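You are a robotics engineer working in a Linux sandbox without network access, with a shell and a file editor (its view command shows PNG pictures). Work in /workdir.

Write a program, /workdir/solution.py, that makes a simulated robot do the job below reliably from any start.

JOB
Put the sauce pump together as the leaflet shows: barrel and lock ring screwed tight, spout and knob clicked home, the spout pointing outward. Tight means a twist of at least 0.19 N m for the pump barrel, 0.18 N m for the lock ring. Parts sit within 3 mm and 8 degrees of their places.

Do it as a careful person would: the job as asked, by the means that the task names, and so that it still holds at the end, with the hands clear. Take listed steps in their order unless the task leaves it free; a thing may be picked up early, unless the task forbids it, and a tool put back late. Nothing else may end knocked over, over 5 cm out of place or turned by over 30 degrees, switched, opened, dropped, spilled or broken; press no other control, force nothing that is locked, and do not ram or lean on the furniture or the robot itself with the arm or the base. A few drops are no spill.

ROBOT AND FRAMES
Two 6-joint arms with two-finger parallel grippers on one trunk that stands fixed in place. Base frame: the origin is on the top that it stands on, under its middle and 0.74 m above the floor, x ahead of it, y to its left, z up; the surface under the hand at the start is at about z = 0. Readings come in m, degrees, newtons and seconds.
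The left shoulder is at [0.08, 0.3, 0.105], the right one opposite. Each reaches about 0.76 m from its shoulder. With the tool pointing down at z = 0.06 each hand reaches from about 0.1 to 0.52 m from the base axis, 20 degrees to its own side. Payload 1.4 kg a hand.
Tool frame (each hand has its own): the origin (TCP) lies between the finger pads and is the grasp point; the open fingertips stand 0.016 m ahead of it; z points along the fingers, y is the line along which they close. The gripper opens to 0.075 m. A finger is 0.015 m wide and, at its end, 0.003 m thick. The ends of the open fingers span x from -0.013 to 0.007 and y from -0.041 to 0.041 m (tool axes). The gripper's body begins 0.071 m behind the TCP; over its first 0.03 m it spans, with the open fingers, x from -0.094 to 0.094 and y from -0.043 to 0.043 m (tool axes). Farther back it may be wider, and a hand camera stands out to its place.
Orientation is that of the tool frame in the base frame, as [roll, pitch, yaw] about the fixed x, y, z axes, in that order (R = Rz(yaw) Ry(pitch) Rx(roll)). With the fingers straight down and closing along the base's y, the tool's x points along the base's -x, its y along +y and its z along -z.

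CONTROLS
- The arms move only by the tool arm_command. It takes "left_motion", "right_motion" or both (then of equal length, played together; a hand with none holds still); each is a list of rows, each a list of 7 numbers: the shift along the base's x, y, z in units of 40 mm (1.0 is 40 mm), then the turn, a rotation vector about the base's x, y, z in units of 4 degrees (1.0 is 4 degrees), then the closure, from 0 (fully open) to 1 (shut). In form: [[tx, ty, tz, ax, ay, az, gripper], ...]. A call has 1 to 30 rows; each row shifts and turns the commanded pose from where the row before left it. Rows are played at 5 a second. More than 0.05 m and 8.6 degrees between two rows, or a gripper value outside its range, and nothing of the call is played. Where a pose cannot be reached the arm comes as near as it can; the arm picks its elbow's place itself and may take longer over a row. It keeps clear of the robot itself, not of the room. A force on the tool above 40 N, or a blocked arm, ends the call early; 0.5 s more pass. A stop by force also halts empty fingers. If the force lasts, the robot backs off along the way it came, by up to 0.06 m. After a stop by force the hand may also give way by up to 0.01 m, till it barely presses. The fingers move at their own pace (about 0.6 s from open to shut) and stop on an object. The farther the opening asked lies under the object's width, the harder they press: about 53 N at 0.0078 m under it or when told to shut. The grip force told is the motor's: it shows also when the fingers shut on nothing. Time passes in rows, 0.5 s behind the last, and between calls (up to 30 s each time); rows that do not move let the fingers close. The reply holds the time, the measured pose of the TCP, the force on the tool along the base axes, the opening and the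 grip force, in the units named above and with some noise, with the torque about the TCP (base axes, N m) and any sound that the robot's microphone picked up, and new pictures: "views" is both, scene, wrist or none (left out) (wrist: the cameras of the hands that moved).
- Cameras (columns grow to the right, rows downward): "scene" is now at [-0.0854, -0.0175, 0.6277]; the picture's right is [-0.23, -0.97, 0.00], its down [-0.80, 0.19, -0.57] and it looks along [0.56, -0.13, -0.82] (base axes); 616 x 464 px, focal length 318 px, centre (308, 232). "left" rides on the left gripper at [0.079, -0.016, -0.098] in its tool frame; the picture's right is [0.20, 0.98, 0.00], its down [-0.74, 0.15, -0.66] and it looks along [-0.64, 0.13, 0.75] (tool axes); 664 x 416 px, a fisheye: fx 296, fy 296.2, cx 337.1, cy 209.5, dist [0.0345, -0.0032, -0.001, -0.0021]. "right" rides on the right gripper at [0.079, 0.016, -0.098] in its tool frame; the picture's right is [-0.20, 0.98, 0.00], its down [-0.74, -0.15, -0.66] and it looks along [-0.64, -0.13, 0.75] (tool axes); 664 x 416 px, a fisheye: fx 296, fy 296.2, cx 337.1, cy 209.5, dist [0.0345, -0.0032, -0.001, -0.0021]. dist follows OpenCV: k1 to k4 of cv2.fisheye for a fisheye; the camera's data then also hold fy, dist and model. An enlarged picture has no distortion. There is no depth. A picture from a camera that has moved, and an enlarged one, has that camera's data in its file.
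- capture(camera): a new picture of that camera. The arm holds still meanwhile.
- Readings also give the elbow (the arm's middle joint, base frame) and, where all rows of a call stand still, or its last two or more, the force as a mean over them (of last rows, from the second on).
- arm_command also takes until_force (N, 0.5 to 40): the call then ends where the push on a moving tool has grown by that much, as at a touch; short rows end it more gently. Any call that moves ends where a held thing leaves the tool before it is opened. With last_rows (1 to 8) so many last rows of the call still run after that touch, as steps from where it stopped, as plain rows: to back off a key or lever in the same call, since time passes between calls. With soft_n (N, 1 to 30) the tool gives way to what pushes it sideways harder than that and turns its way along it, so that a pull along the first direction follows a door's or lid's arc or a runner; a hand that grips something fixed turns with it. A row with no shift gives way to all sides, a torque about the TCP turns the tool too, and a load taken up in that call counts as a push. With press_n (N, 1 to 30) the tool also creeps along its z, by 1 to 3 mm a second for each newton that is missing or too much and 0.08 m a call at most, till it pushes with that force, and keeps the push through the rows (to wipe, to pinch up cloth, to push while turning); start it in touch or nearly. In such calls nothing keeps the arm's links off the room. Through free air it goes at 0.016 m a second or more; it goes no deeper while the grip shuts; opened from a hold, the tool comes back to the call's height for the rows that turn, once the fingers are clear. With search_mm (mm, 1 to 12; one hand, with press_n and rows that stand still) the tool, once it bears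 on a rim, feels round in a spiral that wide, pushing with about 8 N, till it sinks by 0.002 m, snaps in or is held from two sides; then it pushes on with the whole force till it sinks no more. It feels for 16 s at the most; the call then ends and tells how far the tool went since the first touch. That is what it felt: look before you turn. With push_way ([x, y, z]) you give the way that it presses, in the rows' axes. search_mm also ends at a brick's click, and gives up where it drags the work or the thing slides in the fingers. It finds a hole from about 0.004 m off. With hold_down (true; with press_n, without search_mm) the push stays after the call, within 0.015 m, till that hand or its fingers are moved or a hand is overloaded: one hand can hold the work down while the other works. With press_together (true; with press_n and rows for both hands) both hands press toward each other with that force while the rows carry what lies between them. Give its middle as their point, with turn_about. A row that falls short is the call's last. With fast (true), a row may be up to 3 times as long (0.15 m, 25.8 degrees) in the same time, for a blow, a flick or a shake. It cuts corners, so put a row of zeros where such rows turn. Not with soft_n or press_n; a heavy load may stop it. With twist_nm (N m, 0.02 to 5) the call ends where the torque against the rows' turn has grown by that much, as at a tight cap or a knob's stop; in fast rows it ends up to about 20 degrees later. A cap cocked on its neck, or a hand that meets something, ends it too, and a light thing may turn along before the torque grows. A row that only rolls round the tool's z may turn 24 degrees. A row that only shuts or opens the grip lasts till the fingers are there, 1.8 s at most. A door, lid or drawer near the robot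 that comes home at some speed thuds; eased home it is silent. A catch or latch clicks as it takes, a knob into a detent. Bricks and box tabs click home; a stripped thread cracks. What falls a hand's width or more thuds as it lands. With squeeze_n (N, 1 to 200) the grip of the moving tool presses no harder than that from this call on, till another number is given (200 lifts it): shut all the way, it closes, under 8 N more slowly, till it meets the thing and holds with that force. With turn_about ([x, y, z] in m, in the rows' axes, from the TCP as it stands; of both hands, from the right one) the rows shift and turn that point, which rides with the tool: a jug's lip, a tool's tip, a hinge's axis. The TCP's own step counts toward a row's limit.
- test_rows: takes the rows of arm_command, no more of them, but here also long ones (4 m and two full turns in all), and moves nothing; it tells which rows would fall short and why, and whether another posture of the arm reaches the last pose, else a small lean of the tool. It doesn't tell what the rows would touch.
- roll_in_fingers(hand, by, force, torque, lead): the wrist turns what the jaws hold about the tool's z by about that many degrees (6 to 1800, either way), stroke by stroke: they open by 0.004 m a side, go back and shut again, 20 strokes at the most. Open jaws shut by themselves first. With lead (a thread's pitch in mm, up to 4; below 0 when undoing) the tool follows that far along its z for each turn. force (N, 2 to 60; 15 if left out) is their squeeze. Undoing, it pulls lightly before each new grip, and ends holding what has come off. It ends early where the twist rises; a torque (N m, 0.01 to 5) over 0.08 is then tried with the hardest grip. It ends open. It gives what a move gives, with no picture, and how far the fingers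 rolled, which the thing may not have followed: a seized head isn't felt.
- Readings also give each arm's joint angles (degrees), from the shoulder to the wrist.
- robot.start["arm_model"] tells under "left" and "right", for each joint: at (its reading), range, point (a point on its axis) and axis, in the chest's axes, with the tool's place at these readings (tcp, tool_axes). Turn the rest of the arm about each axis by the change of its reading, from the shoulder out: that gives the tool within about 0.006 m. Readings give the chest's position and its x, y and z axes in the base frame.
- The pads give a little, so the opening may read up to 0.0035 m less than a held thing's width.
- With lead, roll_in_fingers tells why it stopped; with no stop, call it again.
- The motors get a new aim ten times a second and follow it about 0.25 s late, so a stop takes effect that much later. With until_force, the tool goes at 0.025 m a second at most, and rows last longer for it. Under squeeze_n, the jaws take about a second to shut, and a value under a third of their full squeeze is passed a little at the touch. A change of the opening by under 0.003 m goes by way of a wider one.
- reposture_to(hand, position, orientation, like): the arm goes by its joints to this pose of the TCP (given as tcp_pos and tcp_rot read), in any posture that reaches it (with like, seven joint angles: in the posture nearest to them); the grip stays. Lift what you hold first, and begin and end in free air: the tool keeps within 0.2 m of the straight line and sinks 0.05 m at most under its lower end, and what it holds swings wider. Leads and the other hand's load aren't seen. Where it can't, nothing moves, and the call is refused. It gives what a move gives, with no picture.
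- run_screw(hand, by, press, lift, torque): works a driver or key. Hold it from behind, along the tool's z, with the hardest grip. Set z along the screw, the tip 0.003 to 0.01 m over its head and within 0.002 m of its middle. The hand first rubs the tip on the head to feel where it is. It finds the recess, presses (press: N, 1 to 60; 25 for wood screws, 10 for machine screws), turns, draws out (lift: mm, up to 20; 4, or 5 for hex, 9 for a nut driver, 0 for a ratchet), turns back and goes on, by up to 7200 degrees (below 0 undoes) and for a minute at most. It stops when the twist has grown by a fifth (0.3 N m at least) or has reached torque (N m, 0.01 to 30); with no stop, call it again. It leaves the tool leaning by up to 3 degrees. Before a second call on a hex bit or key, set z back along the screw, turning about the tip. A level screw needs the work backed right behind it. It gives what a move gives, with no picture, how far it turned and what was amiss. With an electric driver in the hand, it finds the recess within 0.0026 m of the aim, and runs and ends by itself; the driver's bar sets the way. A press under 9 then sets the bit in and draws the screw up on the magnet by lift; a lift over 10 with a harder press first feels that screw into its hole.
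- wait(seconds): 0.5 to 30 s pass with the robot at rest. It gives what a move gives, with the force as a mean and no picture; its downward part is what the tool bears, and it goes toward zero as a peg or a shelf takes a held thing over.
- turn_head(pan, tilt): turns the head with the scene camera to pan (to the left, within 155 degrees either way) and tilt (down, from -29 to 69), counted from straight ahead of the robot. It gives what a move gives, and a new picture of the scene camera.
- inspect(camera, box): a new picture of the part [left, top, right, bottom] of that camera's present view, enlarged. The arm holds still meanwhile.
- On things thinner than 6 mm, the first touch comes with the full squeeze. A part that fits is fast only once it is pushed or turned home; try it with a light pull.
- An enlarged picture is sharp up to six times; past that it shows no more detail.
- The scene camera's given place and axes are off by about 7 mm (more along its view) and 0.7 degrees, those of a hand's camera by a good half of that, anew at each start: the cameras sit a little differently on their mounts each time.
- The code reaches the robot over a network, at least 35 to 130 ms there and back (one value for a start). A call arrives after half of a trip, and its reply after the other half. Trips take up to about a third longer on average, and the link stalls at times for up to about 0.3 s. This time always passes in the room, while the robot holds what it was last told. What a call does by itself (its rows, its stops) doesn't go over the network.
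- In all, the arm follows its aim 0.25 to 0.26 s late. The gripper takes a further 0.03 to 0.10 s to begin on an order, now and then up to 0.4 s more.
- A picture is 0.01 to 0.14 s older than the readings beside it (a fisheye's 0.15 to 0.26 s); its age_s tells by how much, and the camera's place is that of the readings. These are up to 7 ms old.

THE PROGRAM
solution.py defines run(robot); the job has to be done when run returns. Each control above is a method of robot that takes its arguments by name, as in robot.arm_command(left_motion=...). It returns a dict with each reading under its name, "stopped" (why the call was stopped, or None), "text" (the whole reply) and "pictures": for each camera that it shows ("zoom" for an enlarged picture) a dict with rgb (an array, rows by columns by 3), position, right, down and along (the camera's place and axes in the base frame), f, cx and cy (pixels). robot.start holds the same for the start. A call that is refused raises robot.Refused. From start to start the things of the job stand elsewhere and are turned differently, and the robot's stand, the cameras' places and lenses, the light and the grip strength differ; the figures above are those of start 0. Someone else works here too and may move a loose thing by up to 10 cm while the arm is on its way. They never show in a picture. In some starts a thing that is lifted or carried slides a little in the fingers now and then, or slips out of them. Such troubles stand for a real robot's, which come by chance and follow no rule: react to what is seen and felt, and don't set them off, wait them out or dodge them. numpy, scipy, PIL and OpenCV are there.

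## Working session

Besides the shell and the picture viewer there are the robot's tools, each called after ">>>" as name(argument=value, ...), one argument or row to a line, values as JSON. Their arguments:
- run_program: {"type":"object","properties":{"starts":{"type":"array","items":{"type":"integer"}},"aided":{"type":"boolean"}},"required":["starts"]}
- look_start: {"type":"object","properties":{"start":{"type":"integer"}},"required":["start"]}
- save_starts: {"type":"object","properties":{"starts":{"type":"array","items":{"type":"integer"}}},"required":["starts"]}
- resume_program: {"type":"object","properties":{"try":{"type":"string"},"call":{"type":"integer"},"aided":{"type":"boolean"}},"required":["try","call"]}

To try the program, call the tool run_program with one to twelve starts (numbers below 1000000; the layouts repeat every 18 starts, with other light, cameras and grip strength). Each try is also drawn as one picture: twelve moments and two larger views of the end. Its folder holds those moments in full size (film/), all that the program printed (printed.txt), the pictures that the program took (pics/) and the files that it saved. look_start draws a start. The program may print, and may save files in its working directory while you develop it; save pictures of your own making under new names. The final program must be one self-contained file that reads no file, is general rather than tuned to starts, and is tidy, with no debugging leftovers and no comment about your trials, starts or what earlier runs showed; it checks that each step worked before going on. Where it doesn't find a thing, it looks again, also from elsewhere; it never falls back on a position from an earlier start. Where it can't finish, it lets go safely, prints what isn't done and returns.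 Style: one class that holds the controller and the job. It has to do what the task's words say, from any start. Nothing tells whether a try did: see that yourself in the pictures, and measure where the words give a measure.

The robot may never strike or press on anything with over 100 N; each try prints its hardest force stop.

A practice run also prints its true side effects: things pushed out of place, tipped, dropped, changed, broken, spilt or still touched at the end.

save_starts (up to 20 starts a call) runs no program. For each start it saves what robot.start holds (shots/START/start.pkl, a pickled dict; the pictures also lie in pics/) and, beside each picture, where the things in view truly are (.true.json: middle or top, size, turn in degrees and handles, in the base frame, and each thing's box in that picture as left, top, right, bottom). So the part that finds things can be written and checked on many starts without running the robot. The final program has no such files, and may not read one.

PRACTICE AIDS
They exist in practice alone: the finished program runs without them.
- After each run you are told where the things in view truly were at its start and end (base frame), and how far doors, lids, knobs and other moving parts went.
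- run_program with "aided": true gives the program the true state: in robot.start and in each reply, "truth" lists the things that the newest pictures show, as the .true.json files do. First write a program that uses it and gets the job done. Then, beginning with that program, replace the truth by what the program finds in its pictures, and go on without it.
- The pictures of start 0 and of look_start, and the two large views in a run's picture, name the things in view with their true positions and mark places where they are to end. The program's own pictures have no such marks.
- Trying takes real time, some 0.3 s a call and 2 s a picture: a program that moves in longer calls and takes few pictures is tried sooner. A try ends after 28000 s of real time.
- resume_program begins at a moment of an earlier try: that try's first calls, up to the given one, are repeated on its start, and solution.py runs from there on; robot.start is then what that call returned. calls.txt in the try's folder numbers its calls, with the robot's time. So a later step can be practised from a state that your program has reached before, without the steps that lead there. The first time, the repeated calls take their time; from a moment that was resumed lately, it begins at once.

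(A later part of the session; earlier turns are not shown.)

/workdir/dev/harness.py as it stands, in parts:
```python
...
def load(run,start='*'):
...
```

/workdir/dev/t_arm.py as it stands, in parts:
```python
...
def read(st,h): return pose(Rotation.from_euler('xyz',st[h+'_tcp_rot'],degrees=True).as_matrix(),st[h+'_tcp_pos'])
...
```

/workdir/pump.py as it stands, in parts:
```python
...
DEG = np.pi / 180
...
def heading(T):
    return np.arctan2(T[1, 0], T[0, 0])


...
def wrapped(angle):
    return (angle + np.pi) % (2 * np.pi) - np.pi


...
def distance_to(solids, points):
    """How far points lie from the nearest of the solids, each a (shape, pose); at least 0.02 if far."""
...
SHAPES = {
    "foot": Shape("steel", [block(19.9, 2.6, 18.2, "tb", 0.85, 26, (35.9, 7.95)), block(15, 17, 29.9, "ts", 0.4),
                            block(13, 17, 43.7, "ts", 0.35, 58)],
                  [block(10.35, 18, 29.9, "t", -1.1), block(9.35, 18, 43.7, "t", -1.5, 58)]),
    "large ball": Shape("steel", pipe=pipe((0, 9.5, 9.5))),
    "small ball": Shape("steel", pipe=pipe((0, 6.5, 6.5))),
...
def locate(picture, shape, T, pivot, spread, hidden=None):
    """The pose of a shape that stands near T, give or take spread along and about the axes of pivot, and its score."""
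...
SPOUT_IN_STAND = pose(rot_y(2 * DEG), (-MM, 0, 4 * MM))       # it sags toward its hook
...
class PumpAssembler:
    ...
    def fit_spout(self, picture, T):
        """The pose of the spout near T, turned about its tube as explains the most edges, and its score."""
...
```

```bash
cd /workdir && cat src/90_job.py; diff old/solution_042.py pump.py | wc -l
```

```text
    # ------------------------------------------------------------ the job

    def choose_site(self):
        """The place for the pump that takes the least clearing, and to which the spout can be brought."""
        def effort(site):
            blockers = [name for name, T in self.parts.items() if name not in ("foot", *self.fitted) and hinders(name, T, site)]
            fixed = "stand" in blockers or "spout" in blockers or awkwardness(site) > 1.1
            shift, turn = gap(site, self.parts["foot"])
            return 100 * fixed + len(blockers) + 0.7 * (shift > 0) + (turn / np.pi) ** 2 + 0.8 * awkwardness(site)

        takes = self.approaches("spout", self.parts["spout"], pick_lift("spout"), self.surroundings)
        for site in sorted(SITES + [self.parts["foot"]], key=effort):
            obstacles = np.vstack([self.surroundings, apply(site, built_before("spout"))])
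            if best_way(takes, self.approaches("spout", site @ in_line("spout", SEATS["spout"].let_go), seat_lift("spout"), obstacles)):
                return site
        raise Trouble("there is no place to build the pump")

    def lies_on_lid(self, name):
        spot = spot_under(name, self.parts[name])
        return name != "lid" and floor_distance([(SHAPES["lid"], self.parts["lid"])], spot[None])[0] < 0

    def lay_foot(self):
        """Clears a place for the pump and stands the foot there. Once the barrel is in, the pump stays where it is."""
        for name in SEARCH_ORDER:
            if name not in self.parts:
                self.search(name)
        self.site = self.parts["foot"] if "barrel" in self.fitted else self.choose_site()
        stays = self.site is self.parts["foot"]
        due, *later = [name for name in SEATS if name not in self.fitted] or [None]
        for name in later if stays else [due, *later]:
            if name != "spout" and (hinders(name, self.parts[name], self.site) or self.lies_on_lid(name)):
                self.set_aside(name)
        if not stays:
            self.parts = {name: T for name, T in self.parts.items() if name == "foot" or name not in self.fitted}
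            self.set_down(*self.fetch("foot", self.site, pick_lift("foot")))
        self.site, self.fitted["foot"] = self.parts["foot"], np.eye(4)
        self.place_pump(self.site)
        self.see_pump()

    def lies_inside(self, name):
        """Looks into a bore to see whether a ball or the spring lies in it; if not, it counts as lost."""
        for _ in range(3):
            mouth, T = self.at_seat(name, SEATS[name].entry)[:3, 3], self.parts[name]
            picture = self.look_at(mouth, 0.03, (0.052, -0.016, 0.04))
            inside = picture is None or (coils_show(picture, T, self.hiding(INNER_PARTS)) if name == "spring"
                                         else port_is_covered(picture, T, mouth[2] - T[2, 3]))
            self.see_pump()
            if inside:
                return True
        self.lose(name)
        return False

    def find_on_pump(self, picture, name):
        """Looks for a part at all heights over its seat. It is a misfit there, unless it rests on its thread."""
        def possible(T):
            miss = (T - self.at_seat(name, seat.home))[:3, 3]
            return miss[2] > -3 * MM and (name != "second collar" or norm(miss[:2]) < 2.5 * MM)

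        seat, spread = SEATS[name], (1.2 * MM, 1.2 * MM, 2 * MM, 3 * DEG, 3 * DEG, 0 if is_round(name) else 6 * DEG)
        fits = [self.fit_widely(picture, name, self.at_seat(name, height), spread) for height in range(seat.home, seat.clear + 1, 8)]
        T, score = max((fit for fit in fits if possible(fit[0])), key=lambda fit: fit[1], default=(None, 0.0))
        if plain(name, score) and name in SCREWED_PARTS and T[2, 3] < (seat.let_go + 2) * MM and lean(T) < 6 * DEG:
            self.parts[name], self.fitted[name] = T, in_line(name, T[2, 3] / MM)
        elif plain(name, score):
            self.parts[name] = T
            self.misfits.add(name)

    def points_outward(self):
        picture = self.see_pump()
        seat = self.at_seat("spout", SEATS["spout"].home)
        return gap(self.fit_spout(picture, seat)[0], seat)[1] < 6 * DEG

    def sits_right(self, name):
        """Looks whether a part sits as noted; if not, it counts as lost unless it is seen elsewhere on the pump."""
        if name in INNER_PARTS:
            return self.lies_inside(name)
        spread = (0.3 * MM, 0.3 * MM, 2 * MM, DEG, DEG, 0 if is_round(name) else 2 * DEG)
        height, picture = self.fitted[name][2, 3] / MM, self.see_pump()
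        for look in range(3):
            if look:
                picture = self.look_at(self.parts[name][:3, 3], 0.05, (0, 0, 0.09)) or picture
                self.fit_pump(picture, self.parts[name][:3, 3], (MM, MM, 0.3 * MM, 0.1 * DEG, 0.1 * DEG, 0.3 * DEG))
            T, score = self.fit_widely(picture, name, self.parts[name], spread)
            shift, turn = gap(T, self.at_seat(name, height))
            if score > (0.35 if name in SCREWED_PARTS else 0.52) and shift < 2.5 * MM and (lean(T) if is_round(name) else turn) < 6 * DEG:
                return True
        if name in SNAPPED_PARTS and "snap" in self.sounds:
            return name != "spout" or self.points_outward()
        self.lose(name)
        self.find_on_pump(picture, name)
        return False

    def install(self, name):
        """Fits a part and checks it. One that was lost near its seat may have dropped into it."""
        if name not in self.parts and norm(self.last_seen[name] - spot_under(name, self.at_seat(name, 0))) < 0.06:
            if name in INNER_PARTS:
                self.note_fitted(name)
                self.lies_inside(name)
            else:
                self.find_on_pump(self.see_pump(), name)
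        if self.setbacks:
            self.lay_foot()
        if name not in self.fitted:
            self.insert(name)
        if name in SCREWED_PARTS:
            self.screw(name)
        if not self.sits_right(name):
            raise Trouble(f"the {name} does not sit right")

    def clear_hands(self):
        """Puts back what a hand holds, lets go of all else and parks the arms."""
        for hand in SIDE:
            if self.load[hand]:
                self.withdraw(hand)
                self.set_down(hand, self.load[hand].source)
            elif not self.opening[hand]:
                self.set_opening(hand, self.width(hand) + 0.012)
            self.withdraw(hand)
        for hand in SIDE:
            self.park(hand)

    def start_over(self):
        """Clears the hands and looks at the whole bench anew."""
        self.clear_hands()
        if self.spots is not None:
            picture = mosaic(*self.tiles())
            if self.fitted:
                self.find_pump(picture)
            self.take_stock(picture)
        if self.fitted:
            self.see_pump()

    def persist(self, step, *arguments):
        """Does a step, starting over after trouble; tells whether it worked."""
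        for self.setbacks in range(TRIES):
            try:
                if self.setbacks:
                    self.start_over()
                step(*arguments)
                return True
            except Exception as trouble:
                print(f"Trouble: {trouble}.")
        return False

    def assemble(self):
        steps = [("finding the parts", self.survey)] + [(f"calibrating the {hand} arm", self.calibrate, hand) for hand in SIDE]
        steps += [("looking over the bench", self.start_over), ("placing the foot", self.lay_foot)]
        steps += [(f"fitting the {name}", self.install, name) for name in SEATS]
        while steps and self.persist(*steps[0][1:]):
            steps.pop(0)
        undone = [step[0] for step in steps] + ([] if self.persist(self.clear_hands) else ["clearing the hands"])
        print(f"Not done: {', '.join(undone)}." if undone else "The pump is put together.")


def run(robot):
    PumpAssembler(robot).assemble()
168
```

```bash
cd /workdir && diff old/solution_042.py pump.py | head -200; grep -n "def fit_spout" -A22 pump.py
```

```text
641,642c641,642
<     "stand": Shape("green", [block(14, 5, 32.8, "ts"), block(6, 0, 5.8, "tb", 0, -52, (79, 24))],
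<                    [block(10.6, 5, 32.8, "t"), block(7, 4, 5.8, "t", 0, -112), block(4.9, 4, 5.8, "t", 0, -64)]),
---
>     "stand": Shape("green", [block(14, 5, 33.5, "ts"), block(4, 0, 7.5, "tb", 0, -51.7, (81, 26))],
>                    [block(10.6, 5, 33.5, "t"), block(7, 4, 7.5, "t", 0, -112), block(4.9, 4, 7.5, "t", 0, -64)]),
758a759,764
> def outline_length(picture, shape, T, hidden):
>     """How much outline the picture shows of a shape at T; lines that lie on each other count once."""
>     pixels = project(picture, seen_outline(picture, shape, T, hidden)[0])
>     return len(np.unique(np.round(pixels / (3 * MM * pixels_per_metre(picture, T[:3, 3]))), axis=0))
> 
> 
880c886
<     rise, tilt = (1.5 * MM, 3 * DEG) if T[2, 3] > 0.5 * MM and shape.pipe is None else (0, 0)
---
>     rise, tilt = (0.5 * MM, 3 * DEG) if T[2, 3] > 0.5 * MM and shape.pipe is None else (0, 0)
926c932,933
<         found.append((T, score))
---
>         if not has_fallen(T) or (distance_to(solids, apply(T, surface(shape))) < -MM).mean() < 0.15:
>             found.append((T, score))
1279a1287
> OUT_OF_REACH = "out of reach"
1299c1307
<         self.free_level = {}            # for a hand that has gone down to a part, the height at which it is free again
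---
>         self.free_pose = {}             # for a hand that has gone down to a part, the pose in free air that it came from
1348,1349c1356,1357
<             if reply["stopped"] or "out of reach" in reply["text"]:
<                 return reply["stopped"] or "out of reach"
---
>             if reply["stopped"] or OUT_OF_REACH in reply["text"]:
>                 return reply["stopped"] or OUT_OF_REACH
1384c1392
<         self.free_level.pop(hand, None)
---
>         self.free_pose.pop(hand, None)
1395c1403
<         self.free_level[hand] = T[2, 3]
---
>         self.free_pose[hand] = T
1398c1406
<         """Rises straight up to where the hand is free."""
---
>         """Rises straight up to where the hand is free; if its joints do not allow that, it turns as it was there."""
1400,1401c1408,1411
<         if self.free_level.get(hand, 0) > T[2, 3] + 2 * MM:
<             self.move(hand, shifted(T, UP * (self.free_level[hand] - T[2, 3])), rest=1)
---
>         free = self.free_pose.get(hand, T)
>         above = np.r_[T[:2, 3], free[2, 3]]
>         if free[2, 3] > T[2, 3] + 2 * MM and self.move(hand, pose(T[:3, :3], above), rest=1) == OUT_OF_REACH:
>             self.move(hand, pose(free[:3, :3], above), rest=1)
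1570,1574c1580,1587
<     def find_spout(self, picture):
<         """The best pose for the spout in its stand, and its score."""
<         stand, spread = self.parts["stand"], (0.7 * MM, 0.7 * MM, 0.3 * MM, 0.01, 0.01, 0.1)
<         return max((self.fit(picture, "spout", T @ SPOUT_IN_STAND, spread) for T in (stand, best_turn(picture, SHAPES["spout"], stand))),
<                    key=lambda fit: fit[1])
---
>     def fit_spout(self, picture, T):
>         """The pose of the spout near T, turned about its tube as explains the most edges, and its score."""
>         def explained(fit):
>             return fit[1] * outline_length(picture, SHAPES["spout"], fit[0], self.hiding(["spout"]))
> 
>         spread = (0.7 * MM, 0.7 * MM, 0.3 * MM, 0.01, 0.01, 0.1)
>         turned = [pose(rot_z(yaw * DEG) @ T[:3, :3], T[:3, 3]) for yaw in range(0, 360, 15)]
>         return max((self.fit(picture, "spout", guess, spread) for guess in turned), key=explained)
1584c1597
<             fits.append(self.find_spout(picture))
---
>             fits.append(self.fit_spout(picture, self.parts["stand"] @ SPOUT_IN_STAND))
1680c1693
<         """The approaches to a loose part, which is looked for if it has not been found."""
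---
>         """The approaches to a loose part, which is looked for if it has not been found. What it rests on is no obstacle."""
1683c1696,1698
<         return self.approaches(name, self.parts[name], seat_lift(name) if name in self.misfits else pick_lift(name))
---
>         T, obstacles = self.parts[name], self.obstacles([name])
>         support = np.abs(obstacles[:, 2] - bottom(name, T)) < min(bottom(name, T), 2.5 * MM)
>         return self.approaches(name, T, seat_lift(name) if name in self.misfits else pick_lift(name), obstacles[~support])
1807,1811c1822,1830
<     def carry(self, name, takes, places, holds, onward):
<         """Takes a part to the first of the places that it can get to, and from which it can go to the onward approaches
<         if these are given; tells whether there was one."""
<         for place in places:
<             puts = self.approaches(name, place, pick_lift(name), holds={key: holds[key] for key in holds if key in {way[1:] for way in takes}})
---
>     def suits(self, name, place, onward):
>         """Whether a part can go from a place to one of the onward approaches, if these are given."""
>         return onward is None or best_way(self.approaches(name, place, pick_lift(name)), onward)
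> 
>     def carry(self, name, takes, places, holds, onward=None):
>         """Takes a part to the first of the places that it can get to and that suits; tells whether there was one."""
>         holds = {key: held for key, held in holds.items() if key in {way[1:] for way in takes}}
>         for place in places if holds else ():
>             puts = self.approaches(name, place, pick_lift(name), holds=holds)
1813c1832
<             if way and (onward is None or best_way(self.approaches(name, place, pick_lift(name)), onward)):
---
>             if way and self.suits(name, place, onward):
1820,1822c1839,1841
<         """Stands a part on a free place away from the spot to avoid; if the approaches to its next place are given,
<         on one that suits them. A fallen part may first have to be laid elsewhere."""
<         for _ in range(2):
---
>         """Stands a part on a free place away from the spot to avoid, if possible on one that suits the onward
>         approaches. A fallen part may first have to be laid elsewhere."""
>         for relaid in (False, True):
1827c1846
<             if not has_fallen(T):
---
>             if relaid or not has_fallen(T):
1829,1831c1848,1851
<             raises = {way: put for place in places[:12] for way, put in self.approaches(name, place, pick_lift(name), holds=holds).items()}
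<             rest = shifted(T, -spot_under(name, T))
<             if not self.carry(name, takes, self.free_places(name, avoid, rest), grasps(name, T), raises):
---
>             raises = {way: put for place in places[:12] if self.suits(name, place, onward)
>                       for way, put in self.approaches(name, place, pick_lift(name), holds=holds).items()}
>             beds = self.free_places(name, avoid, shifted(T, -spot_under(name, T)))
>             if not (raises and self.carry(name, takes, beds, grasps(name, T), raises)):
1833c1853,1854
<         raise Trouble(f"there is no place to which the {name} can be moved")
---
>         if not (onward and self.carry(name, takes, self.chance.permutation(places), holds)):
>             raise Trouble(f"there is no place to which the {name} can be moved")
1863c1884
<             self.set_aside(name, None if has_fallen(self.parts[name]) else puts)
---
>             self.set_aside(name, puts)
1903c1924
<         return [pose(place[:3, :3], self.parts["stand"][:3, 3] + UP * height * MM) for height in (36, 28, 4)]
---
>         return [pose(place[:3, :3], self.parts["stand"][:3, 3] + UP * height * MM) for height in (37, 28, 4)]
1919c1940
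<         beyond, slack = 2 * MM * bool(force), (4 if self.load[hand].name in SNAPPED_PARTS else 2) * MM
---
>         beyond, (slack, sway) = 2 * MM * bool(force), MM * np.array((4, 10) if self.load[hand].name in SNAPPED_PARTS else (2, 4))
1928c1949
<             if miss[2] > slack or norm(miss[:2]) > 4 * MM:
---
>             if miss[2] > slack or norm(miss[:2]) > sway:
2002c2023
<         hand, tilt, first, length = max(ways, key=lambda way: way[3] - 4 * way[1] + 30 * (way[0] in self.free_level)
---
>         hand, tilt, first, length = max(ways, key=lambda way: way[3] - 4 * way[1] + 30 * (way[0] in self.free_pose)
2043a2065,2068
>     def lies_on_lid(self, name):
>         spot = spot_under(name, self.parts[name])
>         return name != "lid" and floor_distance([(SHAPES["lid"], self.parts["lid"])], spot[None])[0] < 0
> 
2053c2078
<             if name != "spout" and hinders(name, self.parts[name], self.site):
---
>             if name != "spout" and (hinders(name, self.parts[name], self.site) or self.lies_on_lid(name)):
2089a2115,2119
>     def points_outward(self):
>         picture = self.see_pump()
>         seat = self.at_seat("spout", SEATS["spout"].home)
>         return gap(self.fit_spout(picture, seat)[0], seat)[1] < 6 * DEG
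> 
2105c2135
<             return True
---
>             return name != "spout" or self.points_outward()
1580:    def fit_spout(self, picture, T):
1581-        """The pose of the spout near T, turned about its tube as explains the most edges, and its score."""
1582-        def explained(fit):
1583-            return fit[1] * outline_length(picture, SHAPES["spout"], fit[0], self.hiding(["spout"]))
1584-
1585-        spread = (0.7 * MM, 0.7 * MM, 0.3 * MM, 0.01, 0.01, 0.1)
1586-        turned = [pose(rot_z(yaw * DEG) @ T[:3, :3], T[:3, 3]) for yaw in range(0, 360, 15)]
1587-        return max((self.fit(picture, "spout", guess, spread) for guess in turned), key=explained)
1588-
1589-    def find(self, picture, name, spots):
1590-        """Looks for a loose part at these spots of a picture, and tells whether it is there. One that has been lost
1591-        may have fallen over, or onto another part."""
1592-        shape, solids, fits = SHAPES[name], self.solids([name, "spout"] if name == "stand" else [name]), [(None, 0.0)]
1593-        spots = spots[cKDTree(self.refuted[name]).query(spots)[0] > max(0.01, top(name) / 4)]
1594-        if name != "spout":
1595-            fits.append(find_resting(picture, shape, spots, solids))
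1596-        elif "stand" in self.parts:
1597-            fits.append(self.fit_spout(picture, self.parts["stand"] @ SPOUT_IN_STAND))
1598-        if name in self.last_seen and shape.blocks and not plain(name, fits[-1][1] - 0.1):
1599-            picture, spots = changes(picture, None if "joints" in picture else self.first_picture, spots)
1600-            fits += [find_resting(picture, shape, spots, solids, fallen_poses(name))] if name in FALLS else []
1601-            fits += [find_resting(picture, shape, on_plates(solids, spots), solids)] if name != "spout" else []
1602-        T, score = max(fits, key=lambda fit: fit[1])
```

```bash
cd /workdir && grep -n "SPOUT_IN_STAND" pump.py | head; grep -n "    def fit(self" -A8 pump.py; grep -n "def hiding" -A6 pump.py; grep -n "def __init__" -A26 pump.py | head -50; nproc
cat > tmp/t9.py <<'E'
import sys;sys.path[:0]=['/workdir','/workdir/dev']
from pump import *
import pickle,time
from multiprocessing import Pool
def job(c):
    d,p,W,yaw=c
    a=PumpAssembler.__new__(PumpAssembler); a.parts=dict(W); a.fitted={}; a.load={'left':None,'right':None}
    hidden=lambda pts:distance_to([(SHAPES[n],T) for n,T in W.items() if n!='spout'],pts)
    a.hiding=lambda *k,**kw: hidden
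    a.fit=lambda picture,name,T,spread: locate(picture,SHAPES[name],T,T,spread,hidden)
    t=time.process_time()
    U,sc=a.fit_spout(p,W['stand']@SPOUT_IN_STAND)
    return f'{d} {sc:.2f} err {wrapped(heading(U)-yaw)/DEG:.0f} cpu {time.process_time()-t:.0f}'
with Pool(2) as P:
    for r in P.imap(job,pickle.load(open('tmp/spoutcases.pkl','rb'))): print(r,flush=True)
E
timeout 550 python3 tmp/t9.py 2>&1 | head -40
```

```text
1135:SPOUT_IN_STAND = pose(rot_y(2 * DEG), (-MM, 0, 4 * MM))       # it sags toward its hook
1597:            fits.append(self.fit_spout(picture, self.parts["stand"] @ SPOUT_IN_STAND))
1809:            return [self.parts["stand"] @ standing(0, 0, 0, yaw * DEG) @ SPOUT_IN_STAND for yaw in sorted(range(-180, 180, 15), key=abs)]
1470:    def fit(self, picture, name, T, spread, pivot=None):
1471-        """The pose of a part near T and its score."""
1472-        return locate(picture, SHAPES[name], T, T if pivot is None else pivot, spread, self.hiding([name]))
1473-
1474-    def fit_widely(self, picture, name, T, spread, pivot=None):
1475-        """As fit, but takes a pose several times as far off if that is clearly better."""
1476-        near, far = (self.fit(picture, name, T, times * np.array(spread), pivot) for times in (1, 3.5))
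1477-        return far if far[1] > near[1] + 0.05 else near
1478-
1458:    def hiding(self, without):
1459-        """Tells how far points lie from all that may hide the named parts."""
1460-        hands = [(inverse(self.tool(hand)), self.width(hand)) for hand in SIDE]
1461-        solids = self.solids(without) + [(SHAPES[load.name], self.held(hand))
1462-                                         for hand, load in self.load.items() if load and load.name not in without]
1463-
1464-        def hidden(points):
1301:    def __init__(self, robot):
1302-        self.robot, self.state, self.sounds = robot, robot.start, ""
1303-        self.arms = {hand: Arm(hand, np.zeros(24), nominal_mount(hand)) for hand in SIDE}
1304-        self.opening = {hand: FULL_OPENING for hand in SIDE}
1305-        self.load = {hand: None for hand in SIDE}
1306-        self.jitter = {}                # how far each hand's mean place lies from the one last read
1307-        self.free_pose = {}             # for a hand that has gone down to a part, the pose in free air that it came from
1308-        self.parts = {}                 # the poses of the parts that no hand holds
1309-        self.fitted = {}                # the poses of the pump's parts in the foot's frame
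1310-        self.site = None                # the foot's pose where the pump is built
1311-        self.misfits = set()            # the parts that are stuck on the pump short of their seats
1312-        self.refuted = {name: [UP] for name in SHAPES}      # the spots at which a hand has looked for a part in vain
1313-        self.last_seen = {}             # for a part that is lost, where it was last
1314-        self.setbacks = 0               # how often the present step has failed
1315-        self.scene_camera = self.frame = self.spots = self.first_picture = None
1316-        self.surroundings = FIXTURE_POINTS
1317-        self.chance = np.random.default_rng(0)
1318-
1319-    # ------------------------------------------------------------ readings and motion
1320-
1321-    def call(self, name, **arguments):
1322-        try:
1323-            reply = getattr(self.robot, name)(**arguments)
1324-        except self.robot.Refused as refusal:
1325-            raise Trouble(f"{name} was refused: {refusal}") from refusal
1326-        self.state = reply if "clock" in reply else self.state
1327-        self.sounds += str(reply.get("heard") or "")
2
043_start306 0.80 err -0 cpu 4
043_start307 0.72 err -0 cpu 4
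043_start308 0.76 err -0 cpu 4
043_start309 0.67 err -0 cpu 5
043_start310 0.82 err -0 cpu 5
043_start311 0.62 err 0 cpu 4
043_start312 0.58 err -4 cpu 4
043_start313 0.81 err -0 cpu 4
043_start314 0.75 err -0 cpu 4
043_start315 0.79 err 0 cpu 4
043_start316 0.79 err 0 cpu 4
043_start317 0.76 err -0 cpu 4
044_start400 0.80 err -0 cpu 4
044_start401 0.62 err -0 cpu 4
044_start402 0.62 err -0 cpu 4
044_start403 0.77 err -0 cpu 4
044_start404 0.73 err 0 cpu 4
044_start405 0.79 err 0 cpu 4
045_start406 0.79 err -0 cpu 5
045_start407 0.75 err 0 cpu 4
045_start408 0.68 err 0 cpu 5
045_start409 0.75 err 0 cpu 5
045_start410 0.77 err -0 cpu 5
045_start411 0.80 err 0 cpu 4
45/406/657 0.75 err -9 cpu 5
44/402/714 0.60 err -0 cpu 4
```

```bash
cd /workdir && for f in src/*.py; do awk -v f=$f 'length>120{print f":"NR": "$0}' $f; done | cut -c5- | head -90; which black autopep8 yapf; cat build.sh; cat dev/ed.py
```

```text
20_calibration.py:152:         misses = [300 * off_line(camera_pose(hand, x, s.joints, s.load), s.points, s.tangents, s.rays) for s in sightings]
30_shapes.py:167:     return np.vstack([spots[:0]] + [spots[block_distance(b._replace(low=-1), apply(inverse(T), spots)) < 0.02] + UP * (T[2, 3] + b.high)
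30_shapes.py:187:     rear, thick = np.interp(z, (-58, -45, -17, 14), (-92, -62, -33, -4.5)), np.interp(z, (-58, -27, -13, 14), (37, 14, 7.6, 3))
35_parts.py:12:     "barrel": Shape("steel", [block(19.8, 0.2, 64, "bs"), block(24.9, 64, 67.9, "t", 0.4), block(18.5, 67, 99.8, "ts", 0.5)],
35_parts.py:14:     "spring": Shape("wire", [block(14, 0, 35.5, "tbs")], wire=coil(13.15, 0.7, (-0.9, 0, 4.22, 5.1), (0.9, 2.45, 33.7, 35.3))),
35_parts.py:15:     "plunger": Shape("white", [block(14.9, 1.5, 13.1, "tb"), block(14.9, 5.3, 8.8, "tb"), block(6, 12, 98.7, "ts", 1.15)]),
35_parts.py:26:     "spout": Shape("steel", [block(9, 0, 105, "bs")], pipe=pipe((0, 105, 9), (2.5, 114, 9), (13.8, 119.5, 9), (32.6, 119.4, 8.5),
35_parts.py:27:                                                                 (45.4, 116.8, 7.2), (52.3, 111.1, 6.7), (54.8, 102, 6.2))),
40_vision.py:108:     return agreement(blurred(edge_field(picture["rgb"], sigma), sigma / 2), *edge_normals(picture, points, tangents)).mean()
40_vision.py:129:     for blur, jitter in ((1.0 * MM, 1.3), (0.7 * MM, 1.5 * MM / sway), (0.4 * MM, 0.7 * MM / sway), (0.25 * MM, 0.3 * MM / sway)):
40_vision.py:131:         trials = np.vstack([trials, trials[chance.integers(len(trials), size=2000)] + chance.normal(size=(2000, 6)) * jitter])
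40_vision.py:132:         moved = np.einsum("kij,nj->kni", rotation(trials[:, 3:] * spread[3:]), local) + (trials[:, :3] * spread[:3])[:, None]
40_vision.py:163:     return dict(picture, maps=(edges, masks), before=before), spots[sample(busy, project(picture, spots + UP * 0.008)) > 0.012]
40_vision.py:209:     return max(poses, key=lambda T: agreement(field, *edge_normals(picture, apply(T, points), tangents @ T[:3, :3].T)).mean())
40_vision.py:223:         onto = np.array([[k, 0, picture["cx"] - 0.5 - k * (tile["cx"] - 0.5)], [0, k, picture["cy"] - 0.5 - k * (tile["cy"] - 0.5)]])
40_vision.py:239:     return np.array([shift, shift, rise, tilt, tilt, 25 * DEG if shape.wire is not None else 0 if round_shape else turn])
40_vision.py:253:     hot = ((blurred(grey, 0.7) > 1.45 * around + 10) & (around > 0.45 * bench) & (around < 1.15 * bench)).astype(np.uint8)
40_vision.py:261:         if (peak > 1.9 and likely > 0.3 and norm(spots - T[:3, 3]).min() < 3 * MM and floor_distance(solids, T[None, :3, 3]) > 0.6 * radius
40_vision.py:263:             T, score = locate(picture, shape, T, T, resting_spread(shape, T, 0.6 * MM, 0), lambda points: distance_to(solids, points))
40_vision.py:275:     guesses = [guess for rest in rests for guess in candidates(picture, shape, rest, spots, solids, 5 if len(rests) == 1 else 1)]
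40_vision.py:300:     points, tangents = (np.vstack(column) for column in zip(*(rim(block(13, 0, 0), z * MM, 2 * MM) for z in range(18, 35))))
40_vision.py:303:     seen = (norm(behind[:, :2]) > SHAPES["barrel"].bores[0].radius) & (hidden(sight_steps(points, apply(T, eye))).min(1) > MM)
40_vision.py:312:     light = np.nan_to_num(sample(picture["rgb"], project(picture, np.array([[(x, y, 0) for x in xs] for y in ys]))) / bench).min(-1)
40_vision.py:337:     return np.array(list(product(frame[0] + np.arange(-0.13, 0.15, 0.02), frame[1] - np.arange(0.39, 0.8, 0.02), (0.02, 0.05))))
50_planning.py:78:     lowest = apply(T, [(x, y * (opening / 2 + 0.003), FINGER_TIP) for x in (-0.007, 0.007) for y in (-1, 1)])[:, 2].min()
50_planning.py:115:     ways = [[start, *(raised(q, level - z) for q, z in zip((start, goal), heights) if z < level), goal] for level in levels]
50_planning.py:127: GRIPS = {"foot": Grip(2.5, 16, 56, 45, (0, 180), (26, 2, 50)), "large ball": Grip(2.5, 16.5, 19, 15), "small ball": Grip(2, 11, 13, 15),
50_planning.py:129:          "gasket": Grip(2, 7, 52, 15), "lid": Grip(5, 13, 50, 35, range(-120, 121, 15)), "spout": Grip(86, 110, 18, 45, (0, 180)),
50_planning.py:130:          "ring": Grip(3, 18, 49, 35), "collar": Grip(2, 9, 24, 15), "second collar": Grip(2, 9, 24, 15), "knob": Grip(4, 20, 34, 35)}
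50_planning.py:131: # How far a part leans when it has fallen over (degrees), and at which heights on its axis the fingers then take it (mm).
50_planning.py:142:          "barrel": Seat(0, 30, 30, 24, 18, 7), "spring": Seat(0, 118, 118, 103, 30, 0), "plunger": Seat(0, 118, 118, 66, 66, 6),
50_planning.py:143:          "gasket": Seat(0, 165, 118, 86, 86, 6), "lid": Seat(0, 165, 118, 94, 94, 6), "spout": Seat(58, 97, 97, 32, 32, 8),
50_planning.py:146: INNER_PARTS, SCREWED_PARTS, SNAPPED_PARTS = ("large ball", "small ball", "spring"), ("barrel", "ring"), ("spout", "knob")
50_planning.py:148: PLAY = {"plunger": (0.2 * MM, 0.2 * MM, 0.2 * MM, DEG, DEG, 0), "lid": (0.3 * MM, 0.3 * MM, 0.2 * MM, 0.2 * DEG, 0.2 * DEG, 2 * DEG),
50_planning.py:175:     rests = [pose(rot_y(FALLS[name].lean * DEG) @ rot_z(roll * DEG)) for roll in ((0,) if is_round(name) else (-87, 87))]
50_planning.py:203:         holds[turn, tilt if hold else 90 - abs(tilt), hold] = inverse(T) @ pinch(R, points[hold], max(points[hold, 2] - 0.01, 2.5 * MM))
50_planning.py:214:     return [T @ standing(0, 0, 0, yaw * DEG) for yaw in (range(0, 360, 15) if is_round(name) and not has_fallen(T) else (0,))]
50_planning.py:237:                        for z, opening in ((0, width), (0, width + spare), (lift / 2, width + spare), (lift, width + spare)))
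50_planning.py:281:     return room < (0.06 if top(name) > 0.05 else 0.02) or (name in TOWERS and TOWERS[name].query(local[:2, 3])[0] < 0.065)
60_controller.py:6: SEARCH_ORDER = ("lid", "stand", "spout", "barrel", "foot", "plunger", "gasket", "knob", "ring", "collar", "second collar",
60_controller.py:36:         self.free_pose = {}             # for a hand that has gone down to a part, the pose in free air that it came from
60_controller.py:60:         return pose(Rotation.from_euler("xyz", self.state[hand + "_tcp_rot"], degrees=True).as_matrix(), self.state[hand + "_tcp_pos"])
60_controller.py:72:         """Takes the arm through a list of joint angles, one to a row, holds it for rest rows, and tells what stopped it."""
60_controller.py:114:         return np.vstack([self.surroundings] + [apply(T, SURFACES[name]) for name, T in self.parts.items() if name not in without])
60_controller.py:221:         """Sees where the pump, as far as it is built, stands, unless it is hidden; focus is the point that matters most."""
60_controller.py:227:             wide = locate(picture, solids, self.site @ standing(0, 0, 0, turn * DEG), pose(p=focus), (5 * MM, 5 * MM, 0, 0, 0, 6 * DEG),
60_controller.py:235:         self.site = self.site if gap(self.site, T)[0] < 2 * MM and gap(self.site, T)[1] < DEG else standing(*T[:2, 3], 0, heading(T))
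60_controller.py:253:         fits = [locate(picture, solids, site, site, (2 * MM, 2 * MM, 0, 0, 0, 6 * DEG), self.hiding(self.fitted)) for site in sites]
60_controller.py:350:             if not self.find(picture, name, seen) and name in self.parts and not self.unseen(self.parts[name][:3, 3], [name]):
60_controller.py:361:             if joint_room(self.arms[hand], q) > 0 and travel_clearance(self.arms[hand], q, FULL_OPENING, obstacles, None) > 0.02:
60_controller.py:372:         promise = (0.05 + self.unseen(spots) + 0.5 * near) * (np.exp(-(norm(spots[:, :2] - self.frame[:2]) / 0.3) ** 2) + 3 * near)
60_controller.py:380:             promise[views[best]] *= 0.02 + 0.5 * shaded(picture["pose"][:3, 3], spots[views[best]], self.obstacles(), 0.008) if picture else 0
60_controller.py:391:                 if joint_room(self.arms[hand], q) > 0 and travel_clearance(self.arms[hand], q, FULL_OPENING, obstacles, None) > 0.025:
70_handling.py:13:         """The approaches to a loose part, which is looked for if it has not been found. What it rests on is no obstacle."""
70_handling.py:18:         return self.approaches(name, T, seat_lift(name) if name in self.misfits else pick_lift(name), obstacles[~support])
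70_handling.py:24:         """The tool's pose that puts the held part at T; a round part is turned as this tool pose, or the present one, has it."""
70_handling.py:60:         change = pose(p=(T - expected)[:3, 3]) if is_round(name) and not has_fallen(T) else footing(T) @ inverse(footing(expected))
70_handling.py:66:         self.load[hand] = Load(name, shifted(place, (0, -apply(place, (grip.xs[0] * MM, 0, grip.low * MM))[1], 0)), approach)
70_handling.py:81:         if self.setbacks < 4 and not self.stand_rests(self.close_up(hand, apply(self.parts["stand"], SURFACES["stand"]))):
70_handling.py:107:         if self.setbacks < 2 and self.measure_load(hand) and (apply(self.held(hand), SURFACES[name]) - expected)[:, 2].max() > 4.5 * MM:
70_handling.py:127:         """Poses in which a part rests like rest, with room round it, out of the pump's way and in easy reach; the best first."""
70_handling.py:129:             return [self.parts["stand"] @ standing(0, 0, 0, yaw * DEG) @ SPOUT_IN_STAND for yaw in sorted(range(-180, 180, 15), key=abs)]
70_handling.py:138:             if room > 0.02 and norm(points - avoid[:2]).min() > 0.1 and (name == "foot" or not hinders(name, T, self.site)):
70_handling.py:139:                 found.append((norm(T[:2, 3] - best) + 5 * max(0.03 - room, 0) + 4 * max(0.06 - hand_room, 0) + 0.05 * self.chance.uniform(), T))
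70_handling.py:195:         """Takes a part so that it can go to the target, by way of another place if need be; gives the hand and its approach."""
80_fitting.py:32:         self.fit_pump(self.view_work(hand, focus, self.pump_points()), focus, (MM, MM, 0.3 * MM, 0.1 * DEG, 0.1 * DEG, 0.3 * DEG))
80_fitting.py:36:         """The held spout's route into its stand, where it is to be turned like place, from a picture that shows both."""
80_fitting.py:55:         beyond, (slack, sway) = 2 * MM * bool(force), MM * np.array((4, 10) if self.load[hand].name in SNAPPED_PARTS else (2, 4))
80_fitting.py:58:                 self.move(hand, self.holding(hand, shifted(T, -UP * beyond)), 1.5 * MM, until_force=max(force, 6), rest=2)
80_fitting.py:109:             free.append(joint_room(arm, q) > 4 * DEG and abs(q[5]) < 100 * DEG and hand_clearance(hand, tool, opening, high) > 6 * MM
80_fitting.py:110:                         and joint_room(arm, joints_for(arm, shifted(tool, UP * pick_lift(name)))) > 0 and arm_clearance(hand, q, obstacles) > 0.012)
80_fitting.py:132:         """Turns a part clockwise, bearing down so that the pump does not turn on the bench: far and quickly, or, once it
90_job.py:7:             blockers = [name for name, T in self.parts.items() if name not in ("foot", *self.fitted) and hinders(name, T, site)]
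90_job.py:15:             if best_way(takes, self.approaches("spout", site @ in_line("spout", SEATS["spout"].let_go), seat_lift("spout"), obstacles)):
90_job.py:61:         fits = [self.fit_widely(picture, name, self.at_seat(name, height), spread) for height in range(seat.home, seat.clear + 1, 8)]
90_job.py:86:             if score > (0.35 if name in SCREWED_PARTS else 0.52) and shift < 2.5 * MM and (lean(T) if is_round(name) else turn) < 6 * DEG:
90_job.py:147:         steps = [("finding the parts", self.survey)] + [(f"calibrating the {hand} arm", self.calibrate, hand) for hand in SIDE]
#!/bin/sh
cd /workdir; cat src/*.py > pump.py
def sub(f,a,b,n=1):
    s=open(f).read();assert s.count(a)==n,(f,a,s.count(a));open(f,'w').write(s.replace(a,b))
def between(f,a,b,new):
    s=open(f).read();i=s.index(a);j=s.index(b,i) if b else len(s);open(f,'w').write(s[:i]+new+s[j:])
G,C2,S,PA,V,P,C,H,F,J=[f'/workdir/src/{n}.py' for n in ('10_geometry','20_calibration','30_shapes','35_parts','40_vision','50_planning','60_controller','70_handling','80_fitting','90_job')]which: no black in (/usr/local/sbin:/usr/local/bin:/usr/sbin:/usr/bin:/sbin:/bin)
which: no autopep8 in (/usr/local/sbin:/usr/local/bin:/usr/sbin:/usr/bin:/sbin:/bin)
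which: no yapf in (/usr/local/sbin:/usr/local/bin:/usr/sbin:/usr/bin:/sbin:/bin)
```

```bash
cd /workdir && cp -r src old/src_046pre && cp pump.py old/pump_046pre.py && cat > dev/wrap.py <<'E'
import sys,io,tokenize,glob,ast
W=120
def toks(text):
    return list(tokenize.generate_tokens(io.StringIO(text).readline))
def once(text,skip):
    lines=text.split('\n'); stack=[]; cands={}
    T=toks(text)
    for i,t in enumerate(T):
        r,c=t.start
        if len(lines[r-1])>W and lines[r-1] not in skip and t.type in (tokenize.OP,tokenize.NAME):
            prev=T[i-1]
            if stack and prev.end[0]==r:
                kind=None
                if t.string in('for',): kind=0
                elif t.string in('and','or'): kind=1
                elif t.string in('if','else'): kind=1.5
                elif t.string in '+' and prev.string not in '(,=': kind=2.5
                if kind is not None: cands.setdefault(r,[]).append((c,len(stack),kind,stack[-1]))
        if t.type==tokenize.OP and t.string in '([{': stack.append(t.end[1])
        elif t.type==tokenize.OP and t.string in ')]}': stack.pop()
        elif t.type==tokenize.OP and t.string==',' and stack and len(lines[r-1])>W and lines[r-1] not in skip and T[i+1].start[0]==r and T[i+1].type!=tokenize.NL:
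            # not inside the target list of a for
            j=i
            while T[j].start[0]==r and j>0 and (T[j].type==tokenize.NAME and T[j].string not in('for','in','lambda') or T[j].string==','): j-=1
            if T[j].string not in('for','lambda'):
                cands.setdefault(r,[]).append((T[i+1].start[1],len(stack),2,stack[-1]))
    for r,line in enumerate(lines,1):
        if len(line)>W and line not in skip:
            ok=[(d,k,-c,c,ind) for c,d,k,ind in cands.get(r,[]) if len(line[:c].rstrip())<=W and ind+len(line[c:])<=W and c>ind+8]
            if not ok: skip.add(line); continue
            d,k,_,c,ind=min(ok)
            lines[r-1:r]=[line[:c].rstrip(),' '*ind+line[c:]]
            return '\n'.join(lines),True
    return text,False
for f in sorted(glob.glob('src/*.py')):
    text=open(f).read(); pre='class X:\n    pass\n' if f[4]>'6' else ''
    t=pre+text; skip=set(); go=True
    while go: t,go=once(t,skip)
    assert ast.dump(ast.parse(t))==ast.dump(ast.parse(pre+text))
    open(f,'w').write(t[len(pre):])
E
python3 dev/wrap.py; ./build.sh; diff old/pump_046pre.py pump.py | grep '^[>-]' | cut -c3- | head -170
```

```text
-
        misses = [300 * off_line(camera_pose(hand, x, s.joints, s.load), s.points, s.tangents, s.rays)
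                  for s in sightings]
-
    return np.vstack([spots[:0]] + [spots[block_distance(b._replace(low=-1), apply(inverse(T), spots)) < 0.02]
                                    + UP * (T[2, 3] + b.high)
-
    rear, thick = np.interp(z, (-58, -45, -17, 14), (-92, -62, -33, -4.5)), np.interp(z, (-58, -27, -13, 14),
                                                                                      (37, 14, 7.6, 3))
-
    "barrel": Shape("steel",
                    [block(19.8, 0.2, 64, "bs"), block(24.9, 64, 67.9, "t", 0.4), block(18.5, 67, 99.8, "ts", 0.5)],
-
    "spring": Shape("wire", [block(14, 0, 35.5, "tbs")],
                    wire=coil(13.15, 0.7, (-0.9, 0, 4.22, 5.1), (0.9, 2.45, 33.7, 35.3))),
    "plunger": Shape("white",
                     [block(14.9, 1.5, 13.1, "tb"), block(14.9, 5.3, 8.8, "tb"), block(6, 12, 98.7, "ts", 1.15)]),
-
    "spout": Shape("steel", [block(9, 0, 105, "bs")],
                   pipe=pipe((0, 105, 9), (2.5, 114, 9), (13.8, 119.5, 9), (32.6, 119.4, 8.5),
                                                                (45.4, 116.8, 7.2), (52.3, 111.1, 6.7),
                             (54.8, 102, 6.2))),
-
    return agreement(blurred(edge_field(picture["rgb"], sigma), sigma / 2),
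                     *edge_normals(picture, points, tangents)).mean()
-
    for blur, jitter in ((1.0 * MM, 1.3), (0.7 * MM, 1.5 * MM / sway), (0.4 * MM, 0.7 * MM / sway),
                         (0.25 * MM, 0.3 * MM / sway)):
-
        trials = np.vstack([trials, trials[chance.integers(len(trials), size=2000)]
                            + chance.normal(size=(2000, 6)) * jitter])
        moved = np.einsum("kij,nj->kni", rotation(trials[:, 3:] * spread[3:]),
                          local) + (trials[:, :3] * spread[:3])[:, None]
-
    return dict(picture, maps=(edges, masks),
                before=before), spots[sample(busy, project(picture, spots + UP * 0.008)) > 0.012]
-
    return max(poses, key=lambda T: agreement(field, *edge_normals(picture, apply(T, points),
                                                                   tangents @ T[:3, :3].T)).mean())
-
        onto = np.array([[k, 0, picture["cx"] - 0.5 - k * (tile["cx"] - 0.5)],
                         [0, k, picture["cy"] - 0.5 - k * (tile["cy"] - 0.5)]])
-
    return np.array([shift, shift, rise, tilt, tilt, 25 * DEG if shape.wire is not None else 0 if round_shape
                     else turn])
-
    hot = ((blurred(grey, 0.7) > 1.45 * around
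            + 10) & (around > 0.45 * bench) & (around < 1.15 * bench)).astype(np.uint8)
-
        if (peak > 1.9 and likely > 0.3 and norm(spots - T[:3, 3]).min() < 3 * MM
            and floor_distance(solids, T[None, :3, 3]) > 0.6 * radius
-
            T, score = locate(picture, shape, T, T, resting_spread(shape, T, 0.6 * MM, 0),
                              lambda points: distance_to(solids, points))
-
    guesses = [guess for rest in rests
               for guess in candidates(picture, shape, rest, spots, solids, 5 if len(rests) == 1 else 1)]
-
    points, tangents = (np.vstack(column)
                        for column in zip(*(rim(block(13, 0, 0), z * MM, 2 * MM) for z in range(18, 35))))
-
    light = np.nan_to_num(sample(picture["rgb"],
                                 project(picture, np.array([[(x, y, 0) for x in xs] for y in ys]))) / bench).min(-1)
-
    return np.array(list(product(frame[0] + np.arange(-0.13, 0.15, 0.02), frame[1] - np.arange(0.39, 0.8, 0.02),
                                 (0.02, 0.05))))
-
    lowest = apply(T, [(x, y * (opening / 2 + 0.003), FINGER_TIP) for x in (-0.007, 0.007)
                       for y in (-1, 1)])[:, 2].min()
-
    ways = [[start, *(raised(q, level - z) for q, z in zip((start, goal), heights) if z < level), goal]
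            for level in levels]
-
GRIPS = {"foot": Grip(2.5, 16, 56, 45, (0, 180), (26, 2, 50)), "large ball": Grip(2.5, 16.5, 19, 15),
         "small ball": Grip(2, 11, 13, 15),
-
         "gasket": Grip(2, 7, 52, 15), "lid": Grip(5, 13, 50, 35, range(-120, 121, 15)),
         "spout": Grip(86, 110, 18, 45, (0, 180)),
         "ring": Grip(3, 18, 49, 35), "collar": Grip(2, 9, 24, 15), "second collar": Grip(2, 9, 24, 15),
         "knob": Grip(4, 20, 34, 35)}
-
         "barrel": Seat(0, 30, 30, 24, 18, 7), "spring": Seat(0, 118, 118, 103, 30, 0),
         "plunger": Seat(0, 118, 118, 66, 66, 6),
         "gasket": Seat(0, 165, 118, 86, 86, 6), "lid": Seat(0, 165, 118, 94, 94, 6),
         "spout": Seat(58, 97, 97, 32, 32, 8),
-
INNER_PARTS, SCREWED_PARTS, SNAPPED_PARTS = ("large ball", "small ball", "spring"), ("barrel", "ring"), ("spout",
                                                                                                         "knob")
-
PLAY = {"plunger": (0.2 * MM, 0.2 * MM, 0.2 * MM, DEG, DEG, 0),
        "lid": (0.3 * MM, 0.3 * MM, 0.2 * MM, 0.2 * DEG, 0.2 * DEG, 2 * DEG),
-
    rests = [pose(rot_y(FALLS[name].lean * DEG) @ rot_z(roll * DEG))
             for roll in ((0,) if is_round(name) else (-87, 87))]
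-
        holds[turn, tilt if hold
              else 90 - abs(tilt), hold] = inverse(T) @ pinch(R, points[hold], max(points[hold, 2] - 0.01, 2.5 * MM))
-
    return [T @ standing(0, 0, 0, yaw * DEG)
            for yaw in (range(0, 360, 15) if is_round(name) and not has_fallen(T) else (0,))]
-
                       for z, opening in ((0, width), (0, width + spare), (lift / 2, width + spare),
                                          (lift, width + spare)))
-
    return room < (0.06 if top(name) > 0.05 else 0.02) or (name in TOWERS
                                                           and TOWERS[name].query(local[:2, 3])[0] < 0.065)
-
SEARCH_ORDER = ("lid", "stand", "spout", "barrel", "foot", "plunger", "gasket", "knob", "ring", "collar",
                "second collar",
-
        return pose(Rotation.from_euler("xyz", self.state[hand + "_tcp_rot"], degrees=True).as_matrix(),
                    self.state[hand + "_tcp_pos"])
-
        return np.vstack([self.surroundings]
                         + [apply(T, SURFACES[name]) for name, T in self.parts.items() if name not in without])
-
            wide = locate(picture, solids, self.site @ standing(0, 0, 0, turn * DEG), pose(p=focus),
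                          (5 * MM, 5 * MM, 0, 0, 0, 6 * DEG),
-
        fits = [locate(picture, solids, site, site, (2 * MM, 2 * MM, 0, 0, 0, 6 * DEG), self.hiding(self.fitted))
                for site in sites]
-
            if not self.find(picture, name, seen) and name in self.parts and not self.unseen(self.parts[name][:3, 3],
                                                                                             [name]):
-
            if joint_room(self.arms[hand], q) > 0 and travel_clearance(self.arms[hand], q, FULL_OPENING, obstacles,
                                                                       None) > 0.02:
-
        promise = (0.05 + self.unseen(spots) + 0.5 * near) * (np.exp(-(norm(spots[:, :2] - self.frame[:2]) / 0.3) ** 2)
                                                              + 3 * near)
-
            promise[views[best]] *= 0.02 + 0.5 * shaded(picture["pose"][:3, 3], spots[views[best]], self.obstacles(),
                                                        0.008) if picture else 0
-
                if joint_room(self.arms[hand], q) > 0 and travel_clearance(self.arms[hand], q, FULL_OPENING, obstacles,
                                                                           None) > 0.025:
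-
        return self.approaches(name, T, seat_lift(name) if name in self.misfits
                               else pick_lift(name), obstacles[~support])
-
        self.load[hand] = Load(name, shifted(place, (0, -apply(place, (grip.xs[0] * MM, 0, grip.low * MM))[1], 0)),
                               approach)
-
        if self.setbacks < 4 and not self.stand_rests(self.close_up(hand, apply(self.parts["stand"],
                                                                                SURFACES["stand"]))):
-
        if self.setbacks < 2 and self.measure_load(hand) and (apply(self.held(hand),
                                                                    SURFACES[name]) - expected)[:, 2].max() > 4.5 * MM:
-
            return [self.parts["stand"] @ standing(0, 0, 0, yaw * DEG) @ SPOUT_IN_STAND
                    for yaw in sorted(range(-180, 180, 15), key=abs)]
-
            if room > 0.02 and norm(points - avoid[:2]).min() > 0.1 and (name == "foot"
                                                                         or not hinders(name, T, self.site)):
                found.append((norm(T[:2, 3] - best) + 5 * max(0.03 - room, 0) + 4 * max(0.06 - hand_room, 0)
                              + 0.05 * self.chance.uniform(), T))
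-
        self.fit_pump(self.view_work(hand, focus, self.pump_points()), focus,
                      (MM, MM, 0.3 * MM, 0.1 * DEG, 0.1 * DEG, 0.3 * DEG))
-
        beyond, (slack, sway) = 2 * MM * bool(force), MM * np.array((4, 10) if self.load[hand].name in SNAPPED_PARTS
                                                                    else (2, 4))
-
                self.move(hand, self.holding(hand, shifted(T, -UP * beyond)), 1.5 * MM, until_force=max(force, 6),
                          rest=2)
-
            free.append(joint_room(arm, q) > 4 * DEG and abs(q[5]) < 100 * DEG
                        and hand_clearance(hand, tool, opening, high) > 6 * MM
                        and joint_room(arm, joints_for(arm, shifted(tool, UP * pick_lift(name)))) > 0
                        and arm_clearance(hand, q, obstacles) > 0.012)
```

```bash
cd /workdir && for f in src/*.py; do awk -v f=$f 'length>120{print f":"NR": "$0}' $f; done | cut -c5- | head -90
```

```text
40_vision.py:316:     seen = (norm(behind[:, :2]) > SHAPES["barrel"].bores[0].radius) & (hidden(sight_steps(points, apply(T, eye))).min(1) > MM)
50_planning.py:136: # How far a part leans when it has fallen over (degrees), and at which heights on its axis the fingers then take it (mm).
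60_controller.py:37:         self.free_pose = {}             # for a hand that has gone down to a part, the pose in free air that it came from
60_controller.py:74:         """Takes the arm through a list of joint angles, one to a row, holds it for rest rows, and tells what stopped it."""
60_controller.py:224:         """Sees where the pump, as far as it is built, stands, unless it is hidden; focus is the point that matters most."""
60_controller.py:239:         self.site = self.site if gap(self.site, T)[0] < 2 * MM and gap(self.site, T)[1] < DEG else standing(*T[:2, 3], 0, heading(T))
70_handling.py:13:         """The approaches to a loose part, which is looked for if it has not been found. What it rests on is no obstacle."""
70_handling.py:25:         """The tool's pose that puts the held part at T; a round part is turned as this tool pose, or the present one, has it."""
70_handling.py:61:         change = pose(p=(T - expected)[:3, 3]) if is_round(name) and not has_fallen(T) else footing(T) @ inverse(footing(expected))
70_handling.py:131:         """Poses in which a part rests like rest, with room round it, out of the pump's way and in easy reach; the best first."""
70_handling.py:202:         """Takes a part so that it can go to the target, by way of another place if need be; gives the hand and its approach."""
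80_fitting.py:37:         """The held spout's route into its stand, where it is to be turned like place, from a picture that shows both."""
80_fitting.py:137:         """Turns a part clockwise, bearing down so that the pump does not turn on the bench: far and quickly, or, once it
```

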